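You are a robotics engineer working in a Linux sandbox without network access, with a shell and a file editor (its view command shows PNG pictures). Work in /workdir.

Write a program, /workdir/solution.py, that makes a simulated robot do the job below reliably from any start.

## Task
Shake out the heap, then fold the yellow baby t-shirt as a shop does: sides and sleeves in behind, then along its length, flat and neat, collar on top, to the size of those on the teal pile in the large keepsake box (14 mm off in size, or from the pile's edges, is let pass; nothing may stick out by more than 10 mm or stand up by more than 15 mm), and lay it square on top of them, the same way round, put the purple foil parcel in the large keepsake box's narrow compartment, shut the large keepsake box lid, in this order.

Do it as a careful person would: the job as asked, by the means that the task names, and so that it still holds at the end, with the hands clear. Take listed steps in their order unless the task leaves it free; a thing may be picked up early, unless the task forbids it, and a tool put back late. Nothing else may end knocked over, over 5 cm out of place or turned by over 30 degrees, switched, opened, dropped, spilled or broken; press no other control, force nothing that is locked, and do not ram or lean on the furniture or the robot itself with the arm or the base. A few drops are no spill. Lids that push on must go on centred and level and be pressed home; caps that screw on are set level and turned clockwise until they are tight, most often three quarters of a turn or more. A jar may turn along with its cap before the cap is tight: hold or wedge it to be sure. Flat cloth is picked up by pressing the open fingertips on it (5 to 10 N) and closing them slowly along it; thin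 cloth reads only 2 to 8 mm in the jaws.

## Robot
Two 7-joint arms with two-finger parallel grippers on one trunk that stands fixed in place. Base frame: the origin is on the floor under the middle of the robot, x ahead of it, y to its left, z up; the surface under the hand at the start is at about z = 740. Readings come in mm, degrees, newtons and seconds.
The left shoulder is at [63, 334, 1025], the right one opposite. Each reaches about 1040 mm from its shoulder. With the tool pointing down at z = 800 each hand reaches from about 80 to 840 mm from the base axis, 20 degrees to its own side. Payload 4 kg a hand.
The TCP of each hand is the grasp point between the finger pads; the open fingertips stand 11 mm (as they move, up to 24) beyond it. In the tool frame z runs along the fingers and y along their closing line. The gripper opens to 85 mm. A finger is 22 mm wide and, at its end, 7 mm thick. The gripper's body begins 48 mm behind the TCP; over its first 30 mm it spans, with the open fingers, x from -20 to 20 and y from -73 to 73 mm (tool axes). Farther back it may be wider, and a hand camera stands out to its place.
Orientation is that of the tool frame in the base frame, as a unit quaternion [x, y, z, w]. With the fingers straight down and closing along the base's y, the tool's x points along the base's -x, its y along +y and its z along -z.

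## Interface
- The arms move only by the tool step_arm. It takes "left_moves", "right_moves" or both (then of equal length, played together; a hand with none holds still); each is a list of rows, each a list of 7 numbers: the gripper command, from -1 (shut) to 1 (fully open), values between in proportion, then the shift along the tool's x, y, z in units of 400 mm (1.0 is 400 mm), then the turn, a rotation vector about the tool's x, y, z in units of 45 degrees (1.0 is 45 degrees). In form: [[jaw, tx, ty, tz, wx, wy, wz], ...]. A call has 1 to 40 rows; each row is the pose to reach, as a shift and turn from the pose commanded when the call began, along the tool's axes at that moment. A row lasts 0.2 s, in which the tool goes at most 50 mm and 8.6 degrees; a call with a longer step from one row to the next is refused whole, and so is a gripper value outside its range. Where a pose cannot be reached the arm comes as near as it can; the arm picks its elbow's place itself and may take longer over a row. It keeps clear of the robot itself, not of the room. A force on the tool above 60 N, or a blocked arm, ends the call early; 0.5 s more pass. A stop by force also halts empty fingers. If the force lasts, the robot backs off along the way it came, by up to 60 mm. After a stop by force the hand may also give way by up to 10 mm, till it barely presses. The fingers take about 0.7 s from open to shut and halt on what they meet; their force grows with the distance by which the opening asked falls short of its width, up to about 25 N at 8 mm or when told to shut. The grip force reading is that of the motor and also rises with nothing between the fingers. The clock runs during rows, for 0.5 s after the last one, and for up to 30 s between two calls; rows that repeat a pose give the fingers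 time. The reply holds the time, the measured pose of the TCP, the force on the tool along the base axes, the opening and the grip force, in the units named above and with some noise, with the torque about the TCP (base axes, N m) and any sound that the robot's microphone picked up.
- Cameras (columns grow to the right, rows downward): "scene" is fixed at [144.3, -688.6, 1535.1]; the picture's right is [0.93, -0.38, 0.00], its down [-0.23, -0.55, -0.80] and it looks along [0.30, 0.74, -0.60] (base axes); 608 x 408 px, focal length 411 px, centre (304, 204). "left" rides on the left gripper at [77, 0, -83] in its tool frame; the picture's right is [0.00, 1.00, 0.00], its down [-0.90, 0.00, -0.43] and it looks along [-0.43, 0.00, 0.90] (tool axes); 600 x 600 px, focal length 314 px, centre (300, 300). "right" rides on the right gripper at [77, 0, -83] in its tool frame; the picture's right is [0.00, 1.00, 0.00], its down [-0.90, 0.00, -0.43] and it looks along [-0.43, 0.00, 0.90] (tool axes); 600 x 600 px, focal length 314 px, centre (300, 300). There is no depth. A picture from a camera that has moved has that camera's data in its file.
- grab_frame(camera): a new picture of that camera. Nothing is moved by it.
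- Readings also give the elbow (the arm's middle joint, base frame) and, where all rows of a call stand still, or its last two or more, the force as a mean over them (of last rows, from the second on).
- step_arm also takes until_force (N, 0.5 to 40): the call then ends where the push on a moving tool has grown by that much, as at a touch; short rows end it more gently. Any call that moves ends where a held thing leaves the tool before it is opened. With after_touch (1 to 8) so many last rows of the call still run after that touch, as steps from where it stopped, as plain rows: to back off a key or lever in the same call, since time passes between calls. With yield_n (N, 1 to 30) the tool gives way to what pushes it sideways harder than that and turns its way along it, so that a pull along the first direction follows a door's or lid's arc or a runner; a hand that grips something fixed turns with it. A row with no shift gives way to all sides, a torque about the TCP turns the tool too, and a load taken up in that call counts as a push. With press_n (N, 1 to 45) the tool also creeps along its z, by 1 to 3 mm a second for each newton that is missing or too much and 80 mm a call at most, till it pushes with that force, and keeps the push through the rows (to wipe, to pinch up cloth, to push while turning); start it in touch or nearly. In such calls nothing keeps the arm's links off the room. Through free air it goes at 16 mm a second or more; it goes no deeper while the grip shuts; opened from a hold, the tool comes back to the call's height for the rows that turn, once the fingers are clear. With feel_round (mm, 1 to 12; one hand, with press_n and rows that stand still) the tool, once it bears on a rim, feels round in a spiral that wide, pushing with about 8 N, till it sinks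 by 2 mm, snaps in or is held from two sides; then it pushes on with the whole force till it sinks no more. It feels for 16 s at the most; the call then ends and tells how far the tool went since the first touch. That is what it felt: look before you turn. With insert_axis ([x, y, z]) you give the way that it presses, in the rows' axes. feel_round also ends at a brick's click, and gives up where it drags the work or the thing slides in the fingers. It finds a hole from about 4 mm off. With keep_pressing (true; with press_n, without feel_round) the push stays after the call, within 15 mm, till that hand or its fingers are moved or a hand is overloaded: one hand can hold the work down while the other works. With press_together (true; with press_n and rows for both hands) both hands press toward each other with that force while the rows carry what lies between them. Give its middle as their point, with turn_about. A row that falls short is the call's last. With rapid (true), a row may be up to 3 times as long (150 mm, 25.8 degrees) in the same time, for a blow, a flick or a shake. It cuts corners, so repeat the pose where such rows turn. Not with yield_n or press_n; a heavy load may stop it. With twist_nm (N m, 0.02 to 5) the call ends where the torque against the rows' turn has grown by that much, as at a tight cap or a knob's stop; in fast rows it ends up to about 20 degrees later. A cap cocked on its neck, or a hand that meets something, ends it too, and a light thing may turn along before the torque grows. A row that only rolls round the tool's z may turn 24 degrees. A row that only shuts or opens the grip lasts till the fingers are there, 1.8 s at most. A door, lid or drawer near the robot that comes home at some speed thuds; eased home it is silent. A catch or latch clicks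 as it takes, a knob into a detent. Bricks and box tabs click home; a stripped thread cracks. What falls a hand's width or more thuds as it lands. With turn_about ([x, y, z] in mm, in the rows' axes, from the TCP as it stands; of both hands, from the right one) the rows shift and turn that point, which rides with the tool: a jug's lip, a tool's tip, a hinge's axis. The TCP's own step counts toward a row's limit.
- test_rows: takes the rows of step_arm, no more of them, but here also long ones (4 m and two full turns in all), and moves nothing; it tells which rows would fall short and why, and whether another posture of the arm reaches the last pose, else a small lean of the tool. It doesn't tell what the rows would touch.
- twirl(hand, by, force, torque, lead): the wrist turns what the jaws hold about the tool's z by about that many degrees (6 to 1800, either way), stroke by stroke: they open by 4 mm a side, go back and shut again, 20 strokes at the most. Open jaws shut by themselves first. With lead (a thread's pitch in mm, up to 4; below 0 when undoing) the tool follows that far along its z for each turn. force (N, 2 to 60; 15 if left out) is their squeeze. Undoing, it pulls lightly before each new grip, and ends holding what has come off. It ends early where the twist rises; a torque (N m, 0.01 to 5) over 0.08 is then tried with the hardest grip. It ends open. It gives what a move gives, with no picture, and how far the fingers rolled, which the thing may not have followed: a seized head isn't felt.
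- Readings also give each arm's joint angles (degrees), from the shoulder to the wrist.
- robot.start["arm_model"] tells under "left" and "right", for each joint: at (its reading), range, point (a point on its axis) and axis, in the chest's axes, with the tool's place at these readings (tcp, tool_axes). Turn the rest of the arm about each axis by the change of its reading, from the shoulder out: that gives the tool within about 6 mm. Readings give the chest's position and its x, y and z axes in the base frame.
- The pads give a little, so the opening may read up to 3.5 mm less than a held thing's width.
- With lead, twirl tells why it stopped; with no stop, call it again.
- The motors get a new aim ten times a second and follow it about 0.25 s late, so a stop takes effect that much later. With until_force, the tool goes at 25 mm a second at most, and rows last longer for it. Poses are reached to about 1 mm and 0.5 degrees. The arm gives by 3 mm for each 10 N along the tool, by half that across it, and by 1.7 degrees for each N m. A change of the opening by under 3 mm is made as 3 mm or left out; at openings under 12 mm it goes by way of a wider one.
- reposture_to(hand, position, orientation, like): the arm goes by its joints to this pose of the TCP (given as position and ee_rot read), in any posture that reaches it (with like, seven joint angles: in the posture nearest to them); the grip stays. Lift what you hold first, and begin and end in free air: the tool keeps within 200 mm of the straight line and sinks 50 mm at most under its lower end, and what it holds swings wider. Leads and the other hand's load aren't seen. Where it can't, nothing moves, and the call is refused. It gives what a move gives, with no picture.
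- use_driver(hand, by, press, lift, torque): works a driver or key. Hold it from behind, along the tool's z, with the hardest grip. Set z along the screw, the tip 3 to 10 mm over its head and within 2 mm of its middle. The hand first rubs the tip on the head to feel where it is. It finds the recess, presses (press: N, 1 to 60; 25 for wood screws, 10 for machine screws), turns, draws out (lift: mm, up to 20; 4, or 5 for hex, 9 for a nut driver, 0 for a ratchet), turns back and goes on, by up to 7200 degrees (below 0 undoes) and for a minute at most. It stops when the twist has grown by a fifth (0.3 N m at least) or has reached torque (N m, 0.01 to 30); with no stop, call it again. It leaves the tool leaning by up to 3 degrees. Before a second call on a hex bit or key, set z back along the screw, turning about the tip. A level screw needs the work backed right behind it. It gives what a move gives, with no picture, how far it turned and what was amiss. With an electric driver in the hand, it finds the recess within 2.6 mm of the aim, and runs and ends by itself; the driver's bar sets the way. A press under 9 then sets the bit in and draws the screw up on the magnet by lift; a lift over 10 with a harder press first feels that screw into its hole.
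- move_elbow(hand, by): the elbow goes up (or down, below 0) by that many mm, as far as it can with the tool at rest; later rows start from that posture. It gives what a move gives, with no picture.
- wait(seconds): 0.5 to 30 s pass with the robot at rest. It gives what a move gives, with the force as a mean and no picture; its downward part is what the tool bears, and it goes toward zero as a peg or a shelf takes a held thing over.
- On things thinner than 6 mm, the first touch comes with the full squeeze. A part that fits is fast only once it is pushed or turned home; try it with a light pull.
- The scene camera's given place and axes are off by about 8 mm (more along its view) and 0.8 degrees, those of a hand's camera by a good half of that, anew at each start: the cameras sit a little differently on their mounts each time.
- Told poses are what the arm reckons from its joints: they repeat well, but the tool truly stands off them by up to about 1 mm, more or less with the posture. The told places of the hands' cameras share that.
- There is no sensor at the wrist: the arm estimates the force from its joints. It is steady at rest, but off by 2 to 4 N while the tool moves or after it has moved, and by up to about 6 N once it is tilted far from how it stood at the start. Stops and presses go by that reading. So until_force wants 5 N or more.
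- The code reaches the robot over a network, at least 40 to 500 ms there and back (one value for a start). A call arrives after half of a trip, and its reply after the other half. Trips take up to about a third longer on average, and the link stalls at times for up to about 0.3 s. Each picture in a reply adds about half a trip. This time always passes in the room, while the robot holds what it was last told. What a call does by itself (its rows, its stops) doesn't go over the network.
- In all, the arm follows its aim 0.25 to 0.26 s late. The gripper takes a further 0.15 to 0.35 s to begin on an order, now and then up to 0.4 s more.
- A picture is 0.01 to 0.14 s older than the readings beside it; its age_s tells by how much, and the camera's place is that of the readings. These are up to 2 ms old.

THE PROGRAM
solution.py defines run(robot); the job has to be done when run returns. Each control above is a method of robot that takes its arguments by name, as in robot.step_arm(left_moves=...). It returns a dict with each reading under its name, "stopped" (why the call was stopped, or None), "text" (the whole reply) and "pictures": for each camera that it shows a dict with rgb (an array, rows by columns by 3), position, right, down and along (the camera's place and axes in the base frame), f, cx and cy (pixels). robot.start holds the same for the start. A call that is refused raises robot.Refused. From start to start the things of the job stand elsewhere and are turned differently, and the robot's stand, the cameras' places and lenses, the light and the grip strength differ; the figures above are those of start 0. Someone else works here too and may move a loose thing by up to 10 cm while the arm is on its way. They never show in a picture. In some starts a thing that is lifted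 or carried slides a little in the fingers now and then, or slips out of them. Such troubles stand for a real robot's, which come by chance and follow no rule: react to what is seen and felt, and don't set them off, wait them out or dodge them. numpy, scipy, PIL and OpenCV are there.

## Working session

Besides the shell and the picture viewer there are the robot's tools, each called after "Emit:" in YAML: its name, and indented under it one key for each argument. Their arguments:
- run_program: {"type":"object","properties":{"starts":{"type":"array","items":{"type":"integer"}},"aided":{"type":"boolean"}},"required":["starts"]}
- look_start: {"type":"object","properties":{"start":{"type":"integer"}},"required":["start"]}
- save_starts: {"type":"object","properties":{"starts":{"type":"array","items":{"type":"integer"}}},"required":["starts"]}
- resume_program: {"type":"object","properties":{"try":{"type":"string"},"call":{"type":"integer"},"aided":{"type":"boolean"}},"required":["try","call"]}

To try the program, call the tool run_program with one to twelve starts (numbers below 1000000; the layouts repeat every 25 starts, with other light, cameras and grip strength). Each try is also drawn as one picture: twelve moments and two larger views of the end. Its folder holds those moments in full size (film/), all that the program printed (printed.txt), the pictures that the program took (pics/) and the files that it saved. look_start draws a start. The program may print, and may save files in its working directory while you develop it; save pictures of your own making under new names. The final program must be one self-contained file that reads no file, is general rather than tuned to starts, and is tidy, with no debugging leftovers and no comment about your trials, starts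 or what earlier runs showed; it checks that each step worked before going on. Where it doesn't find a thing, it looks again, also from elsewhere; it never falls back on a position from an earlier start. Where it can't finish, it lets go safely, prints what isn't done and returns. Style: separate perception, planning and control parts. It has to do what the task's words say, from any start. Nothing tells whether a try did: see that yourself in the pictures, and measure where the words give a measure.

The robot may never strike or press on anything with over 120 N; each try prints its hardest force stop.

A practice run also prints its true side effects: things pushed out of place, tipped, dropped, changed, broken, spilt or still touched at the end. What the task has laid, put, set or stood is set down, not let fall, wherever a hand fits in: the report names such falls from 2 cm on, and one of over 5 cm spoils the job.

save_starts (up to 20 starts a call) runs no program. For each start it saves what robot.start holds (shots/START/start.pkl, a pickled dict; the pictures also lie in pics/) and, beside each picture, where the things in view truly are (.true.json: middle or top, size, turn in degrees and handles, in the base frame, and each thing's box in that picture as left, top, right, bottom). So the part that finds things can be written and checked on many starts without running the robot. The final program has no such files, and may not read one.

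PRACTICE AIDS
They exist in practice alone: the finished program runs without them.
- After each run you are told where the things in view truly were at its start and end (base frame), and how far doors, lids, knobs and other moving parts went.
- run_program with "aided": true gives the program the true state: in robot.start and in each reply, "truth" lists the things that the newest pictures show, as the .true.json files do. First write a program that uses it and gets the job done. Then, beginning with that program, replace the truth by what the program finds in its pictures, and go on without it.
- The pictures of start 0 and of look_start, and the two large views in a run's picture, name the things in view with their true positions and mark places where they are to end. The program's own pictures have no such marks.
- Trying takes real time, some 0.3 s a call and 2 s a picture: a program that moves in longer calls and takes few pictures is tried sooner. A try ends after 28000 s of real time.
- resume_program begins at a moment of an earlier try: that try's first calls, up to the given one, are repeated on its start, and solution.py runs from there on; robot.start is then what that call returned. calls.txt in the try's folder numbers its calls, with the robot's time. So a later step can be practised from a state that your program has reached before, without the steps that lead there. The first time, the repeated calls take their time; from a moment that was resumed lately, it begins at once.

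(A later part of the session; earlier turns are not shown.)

```bash
cd /workdir; cat src/p0_head.py src/p1_see.py | head -c 29000
```

```text
"""Shake out and fold the yellow t-shirt, lay it on the pile in the keepsake box, put the
parcel in the narrow compartment and shut the lid.

Units are mm and degrees, in the base frame.  The parts are: geometry, perception (pictures to
places), planning (places to collision-free hand paths), control (paths to robot calls), and
the job, which strings them together and checks each step.
"""
from contextlib import suppress
from dataclasses import dataclass
from itertools import combinations, cycle, permutations, product

import cv2
import numpy as np
from scipy.ndimage import distance_transform_edt, map_coordinates
from scipy.optimize import least_squares, minimize
from scipy.signal import find_peaks
from scipy.spatial.transform import Rotation

HANDS = ('left', 'right')
SIDE = {'left': 1, 'right': -1}
OTHER = {'left': 'right', 'right': 'left'}
UP = np.array([0., 0., 1.])

NOMINAL_TABLE = 740.
BOX_HALF = np.array([120.5, 138.3])     # front to hinge, side to side
BOX_HEIGHT = 84.
BOX_WALL = 6.
SLOT_OFFSET = -101.                   # middle of the narrow compartment, across the box
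SLOT_WIDTH = 62.
SLOT_FLOOR = 42.
DIVIDER_OFFSET = -68.
DIVIDER_HEIGHT = 64.
LID_LENGTH = 242.
LID_THICKNESS = 20.
LID_OPEN = 102.
PILE_HEIGHT = 44.
PILE_SIZE = np.array([178., 163.])    # collar to fold, side to side
PARCEL_SIZE = np.array([90., 40., 36.])
SHIRT_LENGTH = 355.
SHIRT_WIDTH = 257.
SHIRT_SPAN = 400.
SHIRT_THICKNESS = 20.                 # when folded
HEAP_AREA = 30000.                    # the most that a heap covers
FOLD_AIM = -90.                       # where the folded end is to lie, from the pile's middle
HOLD_AIM = 34.                        # and where the hands hold the collar's end then
FULL_DROP = 335.                      # how far the shirt hangs down from a cuff


class Setback(Exception):
    """A step did not go as planned."""


# ======================================================================================
# Geometry
# ======================================================================================

def wrap(angle, period=360.):
    return (angle + period / 2) % period - period / 2


def heading(angle):
    """Level unit vector(s) of a compass angle."""
    a = np.radians(angle)
    return np.stack([np.cos(a), np.sin(a), np.zeros_like(a)], -1)


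def bearing(v):
    v = np.asarray(v, float)
    return np.degrees(np.arctan2(v[..., 1], v[..., 0]))


def length(v):
    return np.linalg.norm(v, axis=-1)


def unit(v):
    return v / np.maximum(length(v), 1e-9)[..., None]


@dataclass
class Frame:
    """A level frame: u runs along its yaw, v to the left of that."""
    origin: np.ndarray
    yaw: float

    @property
    def axes(self):
        return np.array([heading(self.yaw), heading(self.yaw + 90.), UP])

    def at(self, u, v, height=0.):
        return self.origin + np.stack(np.broadcast_arrays(u, v, height), -1) @ self.axes

    def local(self, points):
        return (np.asarray(points) - self.origin) @ self.axes.T


def lid_point(box, out, across, angle=LID_OPEN, above=0.):
    """A point of the lid, `out` from the hinge and `above` its underside."""
    c, s = np.cos(np.radians(angle)), np.sin(np.radians(angle))
    return box.at(BOX_HALF[0] - out * c + above * s, across, BOX_HEIGHT + out * s + above * c)


# ======================================================================================
# Perception
# ======================================================================================

class Picture:
    """A picture with its camera; `mount` corrects the camera's told place and axes."""

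    def __init__(self, raw, mount=np.zeros(6)):
        self.raw = raw
        axes = np.array([raw['right'], raw['down'], raw['along']], float).T
        self.place = np.asarray(raw['position'], float) + axes @ mount[:3]
        self.axes = axes @ Rotation.from_rotvec(mount[3:], degrees=True).as_matrix()
        self.focal = raw['f']
        self.centre = np.array([raw['cx'], raw['cy']]) - .5

    @property
    def rgb(self):
        return np.asarray(self.raw['rgb'], np.float32)[..., :3]

    def project(self, points):
        p = (np.asarray(points, float) - self.place) @ self.axes
        return self.centre + self.focal * p[..., :2] / np.maximum(p[..., 2:], 1e-3)

    def rays(self, pixels):
        p = (np.asarray(pixels, float) - self.centre) / self.focal
        return unit(np.concatenate([p, np.ones_like(p[..., :1])], -1) @ self.axes.T)

    def on_plane(self, pixels, height):
        rays = self.rays(pixels)
        return self.place + rays * (height - self.place[2]) / rays[..., 2:]

    def sample(self, image, points):
        """The values of an image at a table of points; 0 outside the picture."""
        pixels = self.project(points).astype(np.float32)
        return cv2.remap(image.astype(np.float32), pixels[..., 0], pixels[..., 1], cv2.INTER_LINEAR)

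    def log_channels(self):
        return np.log(cv2.GaussianBlur(self.rgb, (0, 0), .8) + 4.).transpose(2, 0, 1)

    def colour(self, name):
        """Mask of one of the scene's colours, from ratios that hold in light and shade."""
        r, g, b = self.log_channels()
        red, warm, lit = r - g, g - b, np.maximum(r, g) > np.log(36.)
        if name == 'purple':
            return (red > .3) & (warm < -.45) & (b > np.log(24.))
        return lit & {'yellow': (red > -.1) & (warm > .42) & (warm - red > .3),
                      'rich yellow': (red > -.1) & (red < .45) & (warm - red > .5),
                      'glare': (g > np.log(232.)) & (warm > .2) & (abs(red) < .1),
                      'print': (red > .55) & (warm > .15),
                      'teal': (red < -.34) & (warm > -.15) & (warm < .3),
                      'table': (red > -.36) & (red < -.06) & (warm > .05) & (warm < .42),
                      'sheet': (abs(red) < .12) & (abs(warm) < .2) & (g > np.log(95.)),
                      'wood': (red + warm > .26) & (red > .02) & (warm > .05)}[name]

    def unobstructed(self):
        """The part of a hand camera's picture that its open fingers leave free."""
        mask = np.zeros(self.rgb.shape[:2], bool)
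        mask[2:int(self.centre[1] + .14 * self.focal), 2:-2] = True
        return mask


class Chart:
    """A level, square-meshed map: columns run along the frame's u, rows along its v."""

    def __init__(self, frame, half_u, half_v, step):
        self.frame, self.step, self.corner = frame, step, -np.array([half_u, half_v], float)
        self.u, self.v = np.meshgrid(np.arange(-half_u, half_u, step), np.arange(-half_v, half_v, step))
        self.points = frame.at(self.u, self.v)

    def mask(self, picture, mask):
        return picture.sample(mask, self.points) > .5

    def place(self, cells):
        uv = self.corner + self.step * np.asarray(cells, float)
        return self.frame.at(uv[..., 0], uv[..., 1])


def disc(radius):
    size = 2 * max(1, int(round(radius))) + 1
    return cv2.getStructuringElement(cv2.MORPH_ELLIPSE, (size, size))


def morph(mask, operation, radius):
    return cv2.morphologyEx(mask.astype(np.uint8), operation, disc(radius)) > 0


def outline(mask):
    """The outer contour of a mask's largest patch, or None."""
    found, _ = cv2.findContours(mask.astype(np.uint8), cv2.RETR_EXTERNAL, cv2.CHAIN_APPROX_NONE)
    return max(found, key=cv2.contourArea)[:, 0] if found else None


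def largest_patch(mask):
    """The largest patch of a mask, with its holes filled."""
    patch, contour = np.zeros(mask.shape, np.uint8), outline(mask)
    if contour is not None:
        cv2.fillPoly(patch, [contour], 1)
    return patch > 0


def convex(mask):
    """The convex hull of a mask's largest patch."""
    hull, contour = np.zeros(mask.shape, np.uint8), outline(mask)
    if contour is not None:
        cv2.fillConvexPoly(hull, cv2.convexHull(contour), 1)
    return hull > 0


def grain(grey, fine, coarse):
    """A texture with its shading taken out and its contrast evened."""
    band = cv2.GaussianBlur(grey, (0, 0), fine) - cv2.GaussianBlur(grey, (0, 0), coarse)
    return band / np.sqrt(cv2.GaussianBlur(band ** 2, (0, 0), 1.2 * coarse) + 5e-5)


def table_matches(pictures, table):
    """Spots of the table's grain seen in two pictures: rows of (i, j, pixel i, pixel j, weight)."""
    middle = np.mean([p.place for p in pictures], 0)
    chart = Chart(Frame(np.r_[middle[0] + 60., middle[1], table], 0.), 400, 640, 2.)
    half, search = 18, 10
    grains, bare = [], []
    for p in pictures:
        grey = p.sample(np.log(p.rgb.mean(2) + 8.), chart.points)
        grains.append(np.pad(grain(grey, 1.3, 5.), half + search))
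        mask = morph(chart.mask(p, (p.colour('table') | p.colour('sheet')) & p.unobstructed()), cv2.MORPH_CLOSE, 2)
        bare.append(cv2.erode(mask.astype(np.uint8), np.ones((49, 49)), borderValue=0) > 0)
    rows = []
    for i, j in combinations(range(len(pictures)), 2):
        for r, c in np.argwhere((bare[i] & bare[j])[::14, ::14]) * 14:
            window = np.s_[r:r + 2 * (half + search) + 1, c:c + 2 * (half + search) + 1]
            tile = grains[i][window][search:-search, search:-search]
            score = cv2.matchTemplate(grains[j][window], tile, cv2.TM_CCOEFF_NORMED)
            _, peak, _, (x, y) = cv2.minMaxLoc(score)
            if peak < .35 or not (0 < x < 2 * search and 0 < y < 2 * search):
                continue
            n = score[y - 1:y + 2, x - 1:x + 2]
            twist = (n[2, 2] + n[0, 0] - n[0, 2] - n[2, 0]) / 4
            bend = -np.array([[n[1, 2] + n[1, 0] - 2 * peak, twist], [twist, n[2, 1] + n[0, 1] - 2 * peak]])
            sharpness = np.linalg.eigvalsh(bend)[0]
            if sharpness > .01:
                shift = [x - search, y - search] + np.linalg.solve(bend, [n[1, 2] - n[1, 0], n[2, 1] - n[0, 1]]) / 2
                rows.append([i, j, *pictures[i].project(chart.place([c, r])),
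                             *pictures[j].project(chart.place([c, r] + shift)), np.sqrt(sharpness / (1.05 - peak))])
    return np.array(rows).reshape(-1, 7)


def calibrate_mount(raws, table):
    """How a hand camera truly sits: the correction that makes its views of the table agree."""
    matches = table_matches([Picture(raw) for raw in raws], table)
    spread = np.array([4., 4., 6., .45, .45, .45])

    def disagreement(x):
        spots = np.zeros((2, len(matches), 3))
        for k, raw in enumerate(raws):
            picture = Picture(raw, x * spread)
            for end in (0, 1):
                seen = matches[:, end] == k
                spots[end, seen] = picture.on_plane(matches[seen, 2 + 2 * end:4 + 2 * end], table)
        return np.r_[(2. * (spots[0] - spots[1])[:, :2] * matches[:, 6:]).ravel(), .6 * x]

    return least_squares(disagreement, np.zeros(6), loss='soft_l1', f_scale=.7).x * spread


def find_table(pictures, table):
    """The table top's extent: near and far x, right and left y."""
    chart = Chart(Frame(np.array([650., 0., table]), 0.), 550, 1200, 3.)
    green = sum(chart.mask(p, p.colour('table') & p.unobstructed()) for p in pictures) > 0
    green = morph(green, cv2.MORPH_OPEN, 4)
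    xs, ys = np.flatnonzero(green.sum(0) > 60), np.flatnonzero(green.sum(1) > 40)
    if not len(xs) or not len(ys):
        return None
    (near, right, _), (far, left, _) = chart.place([[xs[0], ys[0]], [xs[-1], ys[-1]]])
    return near, far, right, left


def box_edges(box):
    """Points just inside and just outside the rim's three free edges and the lid's two sides."""
    t = np.linspace(-.9, .9, 25)
    rim = [(-BOX_HALF[0] + 0 * t, BOX_HALF[1] * t, 1., 0.)]
    rim += [(BOX_HALF[0] * t, s * BOX_HALF[1] + 0 * t, 0., -s) for s in (1., -1.)]
    return [np.concatenate([box.at(u + du * d, v + dv * d, BOX_HEIGHT) for u, v, du, dv in rim] +
                           [lid_point(box, 70. + 60. * t, s * (BOX_HALF[1] - d)) for s in (1., -1.)])
            for d in (2.5, -2.5)]


def pile_mask(picture, covered):
    """The pile's top: teal, or yellow once it is covered."""
    teal = picture.colour('teal') & picture.unobstructed()
    return teal | shirt_against_wood(picture) if covered else teal


def locate_box(pictures, table, covered=False):
    """The open box, roughly: around the pile, turned so that rim and lid fall on wood."""
    chart = Chart(Frame(np.array([600., 0., table + PILE_HEIGHT]), 0.), 400, 900, 3.)
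    patches = [largest_patch(morph(chart.mask(p, pile_mask(p, covered)), cv2.MORPH_OPEN, 2)) for p in pictures]
    best = int(np.argmax([patch.sum() for patch in patches]))
    if patches[best].sum() * chart.step ** 2 < .4 * PILE_SIZE.prod():
        return None
    pile, picture = chart.points[patches[best]].mean(0), pictures[best]
    wood = cv2.GaussianBlur(picture.colour('wood') - .5, (0, 0), 2.) * picture.unobstructed()
    t = np.linspace(-1., 1., 15)

    def match(box):
        def ring(grow, height):
            a, b = BOX_HALF + grow
            return np.concatenate([box.at(a * t, b, height), box.at(a * t, -b, height), box.at(-a, b * t, height)])
        lid = lid_point(box, np.array([[20.], [70.], [120.]]), 120. * t).reshape(-1, 3)
        beyond = np.concatenate([ring(18., BOX_HEIGHT), ring(18., 0.)]).reshape(2, -1, 3)
        return (picture.sample(wood, np.array([ring(-6., BOX_HEIGHT), lid])).sum()
                - picture.sample(wood, beyond).min(0).sum())

    guesses = [Frame(Frame(pile, yaw).at(du, dv, -PILE_HEIGHT), yaw)
               for yaw, du, dv in product(range(-60, 61, 4), range(-24, 25, 12), range(-56, -7, 12))]
    return max(guesses, key=match)


def refine_box(picture, guesses):
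    """The box, finely, from a picture taken over it; None where its edges aren't near any guess."""
    r, _, b = picture.rgb.transpose(2, 0, 1)
    warmth = np.clip((r - b) / (.35 * cv2.GaussianBlur(r, (0, 0), 6.) + 8.), 0., 1.)

    def moved(d, box):
        return Frame(box.at(d[0], d[1]), box.yaw + d[2] / 2.)

    def contrast(d, box, image):
        inside, outside = picture.sample(image, np.array(box_edges(moved(d, box))))
        return -np.mean(inside - outside)

    soft = cv2.GaussianBlur(warmth, (0, 0), 2.5)
    shifts = product(range(-20, 21, 5), range(-20, 21, 5), range(-12, 13, 4))
    shift, box = min(product(shifts, guesses), key=lambda trial: contrast(*trial, soft))
    for image, reach in ((soft, 3.), (cv2.GaussianBlur(warmth, (0, 0), .8), 1.5)):
        fit = minimize(contrast, shift, (box, image), 'Nelder-Mead',
                       options=dict(initial_simplex=shift + reach * np.eye(4, 3), xatol=.1, fatol=1e-3))
        shift = fit.x
    return moved(shift, box) if fit.fun < -.3 else None


def extent(local, stray=.3):
    """Low and high bounds in u and v of a patch's points, that percentage of stray ones left out."""
    return np.percentile(local[:, :2], [stray, 100. - stray], axis=0)


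def find_pile(picture, box):
    """The middle of the pile's top, turned as the box."""
    chart = Chart(Frame(box.at(0., 0., PILE_HEIGHT - .7 * SHIRT_THICKNESS), box.yaw), *BOX_HALF, 1.)
    patch = largest_patch(morph(chart.mask(picture, picture.colour('teal')), cv2.MORPH_OPEN, 1))
    if patch.sum() < .6 * PILE_SIZE.prod():
        return None
    return Frame(box.at(*extent(box.local(chart.points[patch]), .03).mean(0), PILE_HEIGHT), box.yaw)


def pile_moved(picture, pile, covered=False):
    """Whether the pile shows well outside the place that it is thought to have."""
    chart = Chart(Frame(pile.at(0., 0., 20. * covered), pile.yaw), 220, 220, 2.)
    patch = largest_patch(morph(chart.mask(picture, pile_mask(picture, covered)), cv2.MORPH_OPEN, 3))
    beyond = (abs(chart.u) > PILE_SIZE[0] / 2 + 18.) | (abs(chart.v) > PILE_SIZE[1] / 2 + 18.)
    return (patch & beyond).sum() * chart.step ** 2 > 1200.


def find_parcel(picture, floor, allowed):
    """The parcel's foot (u along its length), by fitting its silhouette; `allowed` tests places."""
    count, labels, stats, middles = cv2.connectedComponentsWithStats(
        morph(picture.colour('purple'), cv2.MORPH_CLOSE, 2).astype(np.uint8))
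    corners = np.array(list(product((-.5, .5), (-.5, .5), (0., 1.)))) * PARCEL_SIZE
    directions = heading(np.arange(0., 360., 10.))[:, :2].T
    fits = []
    for i in range(1, count):
        middle = picture.on_plane(middles[i], floor + PARCEL_SIZE[2] / 2)
        scale = ((middle - picture.place) @ picture.axes[:, 2]) / picture.focal
        if scale < 0 or not allowed(middle) or not 1500 < stats[i, cv2.CC_STAT_AREA] * scale ** 2 < 9000:
            continue
        seen = (outline(labels == i) @ directions).max(0)

        def gap(p):
            model = picture.project(Frame(np.r_[p[:2], floor], p[2]).at(*corners.T))
            return ((model @ directions).max(0) - seen) * scale + p[3]

        fit = min((least_squares(gap, [*middle[:2], yaw, 0.], loss='soft_l1') for yaw in (0., 60., 120.)),
                  key=lambda f: f.cost)
        fits.append((np.sqrt(np.mean(fit.fun ** 2)) + abs(fit.x[3]) / 3., Frame(np.r_[fit.x[:2], floor], fit.x[2])))
    error, parcel = min(fits, key=lambda f: f[0], default=(np.inf, None))
    return parcel if error < 5. else None


def parcel_in_slot(picture, slot):
    """Whether the parcel lies flat within the narrow compartment."""
    chart = Chart(Frame(slot.at(0., 0., PARCEL_SIZE[2] - 4.), slot.yaw), 160, 80, 1.)
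    patch = largest_patch(morph(chart.mask(picture, picture.colour('purple')), cv2.MORPH_CLOSE, 3))
    return (patch.sum() > .7 * PARCEL_SIZE[:2].prod()
            and np.all(abs(extent(slot.local(chart.points[patch]))) < (BOX_HALF[0] - BOX_WALL, SLOT_WIDTH / 2 + 4.)))


def lid_is_shut(picture, box):
    chart = Chart(Frame(box.at(0., 0., BOX_HEIGHT + LID_THICKNESS), box.yaw), *(BOX_HALF - 12.), 3.)
    return chart.mask(picture, pile_mask(picture, True) | picture.colour('purple')).mean() < .02


def shirt_mask(picture):
    """The yellow shirt, with the print and the washed-out patches that adjoin it."""
    yellow = morph(picture.colour('yellow'), cv2.MORPH_OPEN, 1)
    either = yellow | picture.colour('print') | picture.colour('glare')
    either |= picture.colour('wood') & morph(picture.colour('print'), cv2.MORPH_DILATE, 4)
    _, labels = cv2.connectedComponents(either.astype(np.uint8))
    return np.isin(labels, np.unique(labels[yellow])) & either


def shirt_against_wood(picture):
    """The shirt in or on the box, whose wood is of a weaker or darker yellow."""
    r, g, b = picture.log_channels()
    strength = 2 * g - r - b
    core = largest_patch(morph(picture.colour('yellow') & (strength > .38) & picture.unobstructed(), cv2.MORPH_OPEN, 5))
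    if not core.any():
        return core
    cloth = (strength > .62 * np.median(strength[core])) & (g > np.median(g[core]) - 1.) & picture.colour('yellow')
    cloth = morph(cloth | picture.colour('glare'), cv2.MORPH_OPEN, 2)
    return largest_patch(cloth | morph(picture.colour('print'), cv2.MORPH_DILATE, 4) & convex(morph(cloth, cv2.MORPH_ERODE, 3)))


def inside_box(box, points, margin=0.):
    return np.all(abs(box.local(points)[..., :2]) < BOX_HALF + margin, -1)


def box_silhouette(picture, box):
    """The part of a picture that the box and its open lid take up."""
    mask = np.zeros(picture.rgb.shape[:2], np.uint8)
    t = np.linspace(0., 1., 7)
    u, v, h = np.meshgrid(BOX_HALF[0] * (2 * t - 1), BOX_HALF[1] * (2 * t - 1), [0., BOX_HEIGHT])
    for points in (box.at(u, v, h).reshape(-1, 3), lid_point(box, LID_LENGTH * t[:, None], v[:, 0, 0]).reshape(-1, 3)):
        points = points[unit(points - picture.place) @ picture.axes[:, 2] > .2]
        if len(points) > 2:
            cv2.fillConvexPoly(mask, cv2.convexHull(picture.project(points).astype(np.int32)), 1)
    return morph(mask, cv2.MORPH_DILATE, 2)


def locate_shirt(pictures, table, bounds, box):
    """Roughly where the shirt lies on the table."""
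    near, far, right, left = bounds
    chart = Chart(Frame(np.array([(near + far) / 2, (right + left) / 2, table + 20.]), 0.),
                  (far - near) / 2, (left - right) / 2, 3.)
    patches = [largest_patch(morph(chart.mask(p, shirt_mask(p) & ~box_silhouette(p, box)), cv2.MORPH_OPEN, 4))
               for p in pictures]
    patch = max(patches, key=np.sum)
    return chart.points[patch].mean(0) - 20. * UP if patch.sum() * chart.step ** 2 > 9000 else None


class Footprint:
    """The shirt's outline on the table: what all the pictures agree to be cloth."""

    def __init__(self, pictures, middle, bounds, box):
        self.pictures = pictures
        self.chart = chart = Chart(Frame(middle + 4. * UP, 0.), 360, 360, 1.)
        agreed, seen = np.ones(chart.u.shape, bool), np.zeros(chart.u.shape, bool)
        printed = np.zeros(chart.u.shape, bool)
        for p in pictures:
            free = p.unobstructed() & ~box_silhouette(p, box)
            view = chart.mask(p, free)
            agreed &= chart.mask(p, shirt_mask(p)) | ~view
            seen |= view
            printed |= chart.mask(p, p.colour('print') & free)
        x, y = chart.points[..., 0], chart.points[..., 1]
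        on_table = (x > bounds[0] - 25) & (y > bounds[2] - 10) & (y < bounds[3] + 10)
        self.mask = largest_patch(morph(morph(agreed & seen & on_table, cv2.MORPH_CLOSE, 2), cv2.MORPH_OPEN, 2))
        self.area = self.mask.sum()
        if self.area < 6000:
            raise Setback('the shirt is not where it was')
        self.cut_off = (morph(self.mask, cv2.MORPH_DILATE, 4) & ~seen).sum() > 60
        self.print_area = (printed & self.mask).sum()
        self.middle = chart.points[self.mask].mean(0) - 4. * UP
        self.rim = resample(chart.place(outline(self.mask))) - 4. * UP
        self.depths = distance_transform_edt(self.mask) - distance_transform_edt(~self.mask)

    def depth(self, points):
        """How far inside the outline the points lie; below 0 outside."""
        cells = (self.chart.frame.local(points)[..., :2] - self.chart.corner) / self.chart.step
        return map_coordinates(self.depths, [cells[..., 1], cells[..., 0]], order=1, mode='nearest')

    def covers(self, points):
        return self.depth(points) > 0


def resample(loop):
    """A closed line, smoothed, as points 1 mm apart, running counter-clockwise."""
    loop = np.mean([np.roll(loop, k, 0) for k in range(-2, 3)], 0)
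    if np.cross(loop, np.roll(loop, -1, 0))[:, 2].sum() < 0:
        loop = loop[::-1]
    closed = np.vstack([loop, loop[:1]])
    run = np.r_[0., np.cumsum(length(np.diff(closed, axis=0)))]
    return np.stack([np.interp(np.arange(0., run[-1]), run, c) for c in closed.T], 1)


def sharp_corners(rim, arm, least):
    """Indices of the convex corners that turn by at least so many degrees within `arm` mm."""
    turn = wrap(bearing(np.roll(rim, -arm, 0) - rim) - bearing(rim - np.roll(rim, arm, 0)))
    peak = turn >= np.max([np.roll(turn, k) for k in range(-arm, arm + 1)], 0)
    return np.flatnonzero(peak & (turn > least))


def cuff_edges(rim, arm):
    """Index pairs of the sharp corners that a short, straight edge joins, as at a cuff in plain view."""
    return [(i, j) for i, j in permutations(sharp_corners(rim, arm, 50.), 2)
            if 40 < length(rim[i] - rim[j]) < 85 and (j - i) % len(rim) < 1.25 * length(rim[i] - rim[j])]


def heap_cuff(footprint):
    """The right-hand cuff of a crumpled shirt: the one that shows farthest out, or the point farthest from that."""
    rim = footprint.rim
    reach = length(rim - footprint.middle)
    cuffs = [(reach[i] + reach[j], i if reach[i] > reach[j] else j, (rim[i] + rim[j]) / 2) for i, j in cuff_edges(rim, 10)]
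    _, corner, middle = max(cuffs, key=lambda c: c[0], default=(0., reach.argmax(), rim[reach.argmax()]))
    return min(rim[corner], rim[length(rim - middle).argmax()], key=lambda p: p[1])


def free_cuffs(footprint, lane):
    """The middles of the cuffs that lie clear of the rest, the nearest first."""
    rim = footprint.rim
    middles = [(rim[i] + rim[j]) / 2 for i, j in cuff_edges(rim, 14) if length(rim[i] - rim[j]) > 58]
    return sorted(middles, key=lambda middle: lane.local(middle)[0])


def loose_ends(footprint, lane, turn):
    """Places to hang a crumpled shirt up by: a cuff if one shows, then ends of its outline, taken in turn."""
    cuffs = [heap_cuff(footprint)] if footprint.area < HEAP_AREA else free_cuffs(footprint, lane)[:1]
    ways = np.roll([(-1., .2), (.3, 1.), (-1., -.5)], -turn, 0)
    return [*cuffs, *(lane.at(*extreme(footprint, lane, *way)) for way in ways[:2])]


def spread_cuffs(footprint, lane):
    """Both cuffs of a shirt that was laid by one of them and a corner of its hem, or None."""
    rim = footprint.rim
    for free in free_cuffs(footprint, lane):
        span = rim[length(rim - free).argmax()] - free
        if length(span) > 335. and span @ lane.axes[0] > 70.:
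            return free + 12. * unit(span), free + span - 14. * unit(span)


def hanging_cloth(picture):
    cloth = picture.colour('yellow') & morph(picture.colour('rich yellow'), cv2.MORPH_DILATE, 6)
    return largest_patch(morph(morph(cloth, cv2.MORPH_CLOSE, 2), cv2.MORPH_OPEN, 4))


def hanging_tips(pictures, grip):
    """The low ends of a shirt that hangs from `grip`: where dips of its outline meet in all pictures."""
    sightings = []
    for p in pictures:
        cloth = hanging_cloth(p)
        bottom = np.pad((cloth * np.arange(len(cloth))[:, None]).max(0), 1)
        dips = find_peaks(bottom, height=bottom.max() - 60, prominence=5, distance=25)[0]
        columns = np.arange(len(bottom))
        sightings.append([p.rays([columns[(abs(columns - c) < 30) & (bottom > bottom[c] - 12)].mean() - 1., bottom[c]])
                          for c in dips])
    places, meetings = np.array([p.place for p in pictures]), []
    for choice in product(*[range(len(rays)) for rays in sightings]):
        across = np.array([np.eye(3) - np.outer(rays[k], rays[k]) for rays, k in zip(sightings, choice)])
        tip = np.linalg.solve(across.sum(0), np.einsum('nij,nj->i', across, places))
        miss = length(np.einsum('nij,nj->ni', across, tip - places)).max()
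        aside, drop = (tip - grip)[:2], grip[2] - tip[2]
        if miss < 16. and length(aside) < 125. and 130. < drop < 450.:
            meetings.append((miss + length(aside - (0., 25.)) / 20. + max(abs(drop - FULL_DROP) - 60., 0.) / 15., tip))
    tips = []
    for _, tip in sorted(meetings, key=lambda m: m[0]):
        if all(np.any(abs(tip - other)[:2] > (40., 70.)) and abs(tip - other)[2] < 70. for other in tips):
            tips.append(tip)
    return tips[:2]


def find_hem(footprint):
    """The hem as (frame at its middle with u into the shirt, width), or None."""
    rim, best = footprint.rim, (.5 if footprint.area < .8 * SHIRT_LENGTH * SHIRT_WIDTH else .25, None)
    u, v = np.meshgrid(np.linspace(20., 140., 9), np.linspace(-.42, .42, 11))
    corners = sharp_corners(rim, 16, 32.)
    rounded = [i for i in sharp_corners(rim, 24, 45.) if abs(wrap(corners - i, len(rim))).min(initial=99) > 20]
    for i, j in permutations([*corners, *rounded], 2):
        width = length(rim[j] - rim[i])
        if not 190 < width < 290 or (j - i) % len(rim) > 1.3 * width:
            continue
        hem = Frame((rim[i] + rim[j]) / 2, bearing(rim[j] - rim[i]) + 90.)
        edge = hem.local(np.roll(rim, -i, 0)[:(j - i) % len(rim)])[:, 0]
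        beside = max(footprint.covers(hem.at(u[0, :6], s * (width / 2 + 45.))).mean() for s in (1, -1))
        score = (footprint.covers(hem.at(u, v * width)).mean() - beside
                 - abs(width - SHIRT_WIDTH) / 300. - abs(edge).max() / 65.)
        if score > best[0]:
            best = (score, (hem, width))
    return best[1]


class FlatShirt:
    """A spread shirt, in a frame between the collar's tips with u toward the hem.

    Its flaw is above 1 where a part of it is turned over or rucked up too much for a neat fold.
    """
    TOP = np.array([[12., 0.], [10., 16.], [5., 32.], [1., 45.], [11., 62.], [21., 80.], [31., 98.]])
    FLANK = np.c_[np.linspace(175., 315., 6), np.full(6, SHIRT_WIDTH / 2)]

    def __init__(self, footprint, hem, width):
        self.footprint = footprint
        half = np.vstack([self.TOP, self.FLANK])
        model = np.vstack([half, half * [1, -1]])
        depth = hem.local(footprint.rim)[:, 0].max()
        guess = Frame(hem.at(depth, 0.), wrap(hem.yaw + 180.))

        def moved(d):
            return Frame(guess.at(d[0], d[1]), guess.yaw + d[2] / 4.)

        def gaps(d):
            return footprint.depth(moved(d).at(*model.T))

        fit = least_squares(gaps, np.zeros(3), loss='soft_l1', f_scale=3.,
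                            jac=lambda d: np.stack([(gaps(d + e) - gaps(d - e)) / 2 for e in np.eye(3)], 1))
        self.frame = moved(fit.x)
        sleeve = min(abs(extreme(footprint, self.frame, 0., side, (30., 200.))[1]) for side in (1, -1))
        self.flaw = max(np.sort(abs(fit.fun))[-3] / 11., (SHIRT_LENGTH - depth) / 18., (SHIRT_WIDTH - width) / 36.,
                        (SHIRT_SPAN / 2 - sleeve) / 58.)


def extreme(footprint, frame, du, dv, u_
```

```bash
cd /workdir; cat src/p0_head.py src/p1_see.py | tail -c +29001; echo ------; wc -c src/*
```

```text
range=(-np.inf, np.inf)):
    """The outline's farthest point in a direction, as (u, v) in the frame."""
    rim = frame.local(footprint.rim)[:, :2]
    rim = rim[(rim[:, 0] > u_range[0]) & (rim[:, 0] < u_range[1])]
    reach = rim @ unit(np.array([du, dv], float))
    return rim[reach > reach.max() - 1.5].mean(0)


def reach_across(footprint, frame, side, u):
    """How far the outline reaches to one side of the frame's u axis, at each u."""
    v = np.arange(0., 220.)
    return np.where(footprint.covers(frame.at(np.asarray(u)[..., None], side * v)), v, 0.).max(-1)


def reach_along(footprint, frame, v):
    """How far the outline reaches along the frame's u axis, in a finger's width about v."""
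    u = np.arange(0., 420.)
    return np.where(footprint.covers(frame.at(u, v + np.array([[-8.], [0.], [8.]]))), u, 0.).max(1).mean()


def edge_line(footprint, frame, side, u_range):
    """The outline's edge on one side of the frame's u axis, as (slope, v at u = 0)."""
    rim = frame.local(footprint.rim)
    rim = rim[(rim[:, 0] > u_range[0]) & (rim[:, 0] < u_range[1]) & (side * rim[:, 1] > 0)]
    if len(rim) < 20:
        raise Setback('the shirt has lost its shape')
    return least_squares(lambda line: np.polyval(line, rim[:, 0]) - rim[:, 1], [0., np.median(rim[:, 1])],
                         loss='soft_l1', f_scale=3.).x


def strip_frame(footprint, frame, u_range=(45., 310.)):
    """The frame along the middle of a shirt whose sides are folded, from the collar's end."""
    slope, offset = np.mean([edge_line(footprint, frame, side, u_range) for side in (1, -1)], 0)
    middle = Frame(frame.at(0., offset), frame.yaw + np.degrees(np.arctan(slope)))
    return Frame(middle.at(np.mean([extreme(footprint, middle, -1., .25 * side)[0] for side in (1, -1)]), 0.), middle.yaw)


def cloth_surface(pictures, masks, frame, half, heights, step=1.5):
    """Points (u, v, height) of the cloth's top, found where its grain agrees in all the pictures."""
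    chart = Chart(frame, *half, step)
    layers = [np.dstack([grain(np.log(p.rgb[..., :2].mean(2) + 8.), .7, 3.), mask]) for p, mask in zip(pictures, masks)]
    scores = []
    for height in heights:
        seen = [p.sample(layer, chart.points + height * UP) for p, layer in zip(pictures, layers)]
        match = np.mean([a[..., 0] * b[..., 0] for a, b in combinations(seen, 2)], 0)
        scores.append(np.where(np.min(seen, 0)[..., 1] > .5, cv2.GaussianBlur(match, (0, 0), 5. / step), -1.))
    best = cv2.medianBlur(np.argmax(scores, 0).astype(np.uint8), 5)
    rough = cv2.morphologyEx(heights[best].astype(np.float32), cv2.MORPH_GRADIENT, disc(2)) > 14.
    sure = morph((np.max(scores, 0) > .25) & ~rough, cv2.MORPH_OPEN, 3)
    return np.c_[chart.u[sure], chart.v[sure], heights[best[sure]]]


def nearest_cloth(pictures, strip, v):
    """The least u at which cloth shows on the table about that v, between hands that have lifted it."""
    u = np.arange(-20., 140., 2.)
    points = strip.at(u, v + np.linspace(-20., 10., 4)[:, None] * np.sign(v), 5.)
    seen = np.max([p.sample(p.colour('yellow'), points).mean(0) for p in pictures], 0) > .45
    return u[seen].min(initial=u[-1])


def held_shirt_frame(pictures, pile, held):
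    """The frame of a shirt that lies on the pile while its collar is still held at a point, or None.

    It is that of the pile where the shirt lies as it should, and is found from that point and the folded end.
    """
    chart = Chart(Frame(pile.at(0., 0., 14.), pile.yaw), 112, 104, 1.)
    patch = morph(np.any([chart.mask(p, shirt_against_wood(p)) for p in pictures], 0), cv2.MORPH_OPEN, 2)
    front = np.where(patch, chart.u, 0.).min(1)
    left, right = (np.median(front[abs(chart.v[:, 0] - v) < 13.]) for v in (45., -45.))
    near_fold = abs(chart.u[0] - max(left, right) - 28.) < 13.
    sides = [np.median(np.where(patch, side * chart.v, 0.).max(0)[near_fold]) for side in (1, -1)]
    if max(abs(left - FOLD_AIM), abs(right - FOLD_AIM)) > 32. or abs(sum(sides) - PILE_SIZE[1]) > 30.:
        return None
    fold = pile.at((left + right) / 2, (sides[0] - sides[1]) / 2)
    turn = np.degrees(np.arctan2(right - left, 90.)) / 2 + wrap(bearing(held - fold) - pile.yaw) / 2
    along = heading(pile.yaw + turn)
    surplus = (held - fold) @ along - (HOLD_AIM - FOLD_AIM)
    return Frame(fold + (surplus / 4 - FOLD_AIM) * along, pile.yaw + turn)


class Stack:
    """The shirt as it lies in the box, measured in the pile's frame."""
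    LIMITS = {'size': 14., 'overhang': 12., 'shortfall': 14., 'sticking out': 10., 'standing up': 15., 'shape': 1.}

    def __init__(self, pictures, pile):
        masks = [shirt_against_wood(p) for p in pictures]
        chart = Chart(Frame(pile.at(0., 0., 15.), pile.yaw), 170, 170, 1.)
        patch = largest_patch(np.all([chart.mask(p, mask) for p, mask in zip(pictures, masks)], 0))
        self.surface = cloth_surface(pictures, masks, pile, (120., 120.), np.arange(-9., 80., 1.5))
        if patch.sum() < 3000 or len(self.surface) < 300:
            raise Setback('the shirt is not on the pile')
        cells = np.c_[chart.u[patch], chart.v[patch]]
        self.bounds = np.array([cells.min(0), cells.max(0)])
        size = self.bounds[1] - self.bounds[0]
        beyond = self.bounds * [[-1.], [1.]] - PILE_SIZE / 2
        edges = [np.where(patch, -chart.u, -np.inf).max(1), *(np.where(patch, s * chart.v, -np.inf).max(0) for s in (1, -1))]
        printed = chart.mask(pictures[1], pictures[1].colour('print')) & patch
        front_up = printed.sum() > 600 and length(cells[printed[patch]].mean(0) - self.bounds.mean(0) + (38., 0.)) < 30.
        self.top, self.level = np.percentile(self.surface[:, 2], [99.5, 50.])
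        self.errors = {'size': abs(size - PILE_SIZE).max(), 'overhang': beyond.max(), 'shortfall': -beyond.min(),
                       'sticking out': max(edge.max() - np.percentile(edge[np.isfinite(edge)], 75.) for edge in edges),
                       'standing up': self.top - min(self.level, SHIRT_THICKNESS),
                       'shape': (1. - patch.sum() / size.prod()) / .2 if front_up else 9.}

    def __str__(self):
        (long, wide), (u, v) = self.bounds[1] - self.bounds[0], self.bounds.mean(0)
        return f'{long:.0f} by {wide:.0f} mm, {self.top:.0f} mm high, {u:+.0f} and {v:+.0f} mm off its middle'

    def flaws(self):
        """Each error as a share of what is let pass."""
        return {name: error / self.LIMITS[name] for name, error in self.errors.items()}

    def bumps(self, above, reach):
        """The places, well apart and within reach of the middle, where the cloth is higher than that."""
        spots, rest = [], self.surface[self.surface[:, 2] > above]
        while len(rest) > 25 and len(spots) < 6:
            peak = rest[rest[:, 2] > rest[:, 2].max() - 2.]
            spot = peak[length(peak - np.median(peak, 0)).argmin(), :2]
            spots.append(np.clip(spot, *reach))
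            rest = rest[length(rest[:, :2] - spot) > 32.]
        return spots
------
  3290 src/p0_head.py
 32719 src/p1_see.py
 27997 src/p2_plan.py
 11357 src/p3_move.py
 34983 src/p4_job.py
110346 total
```

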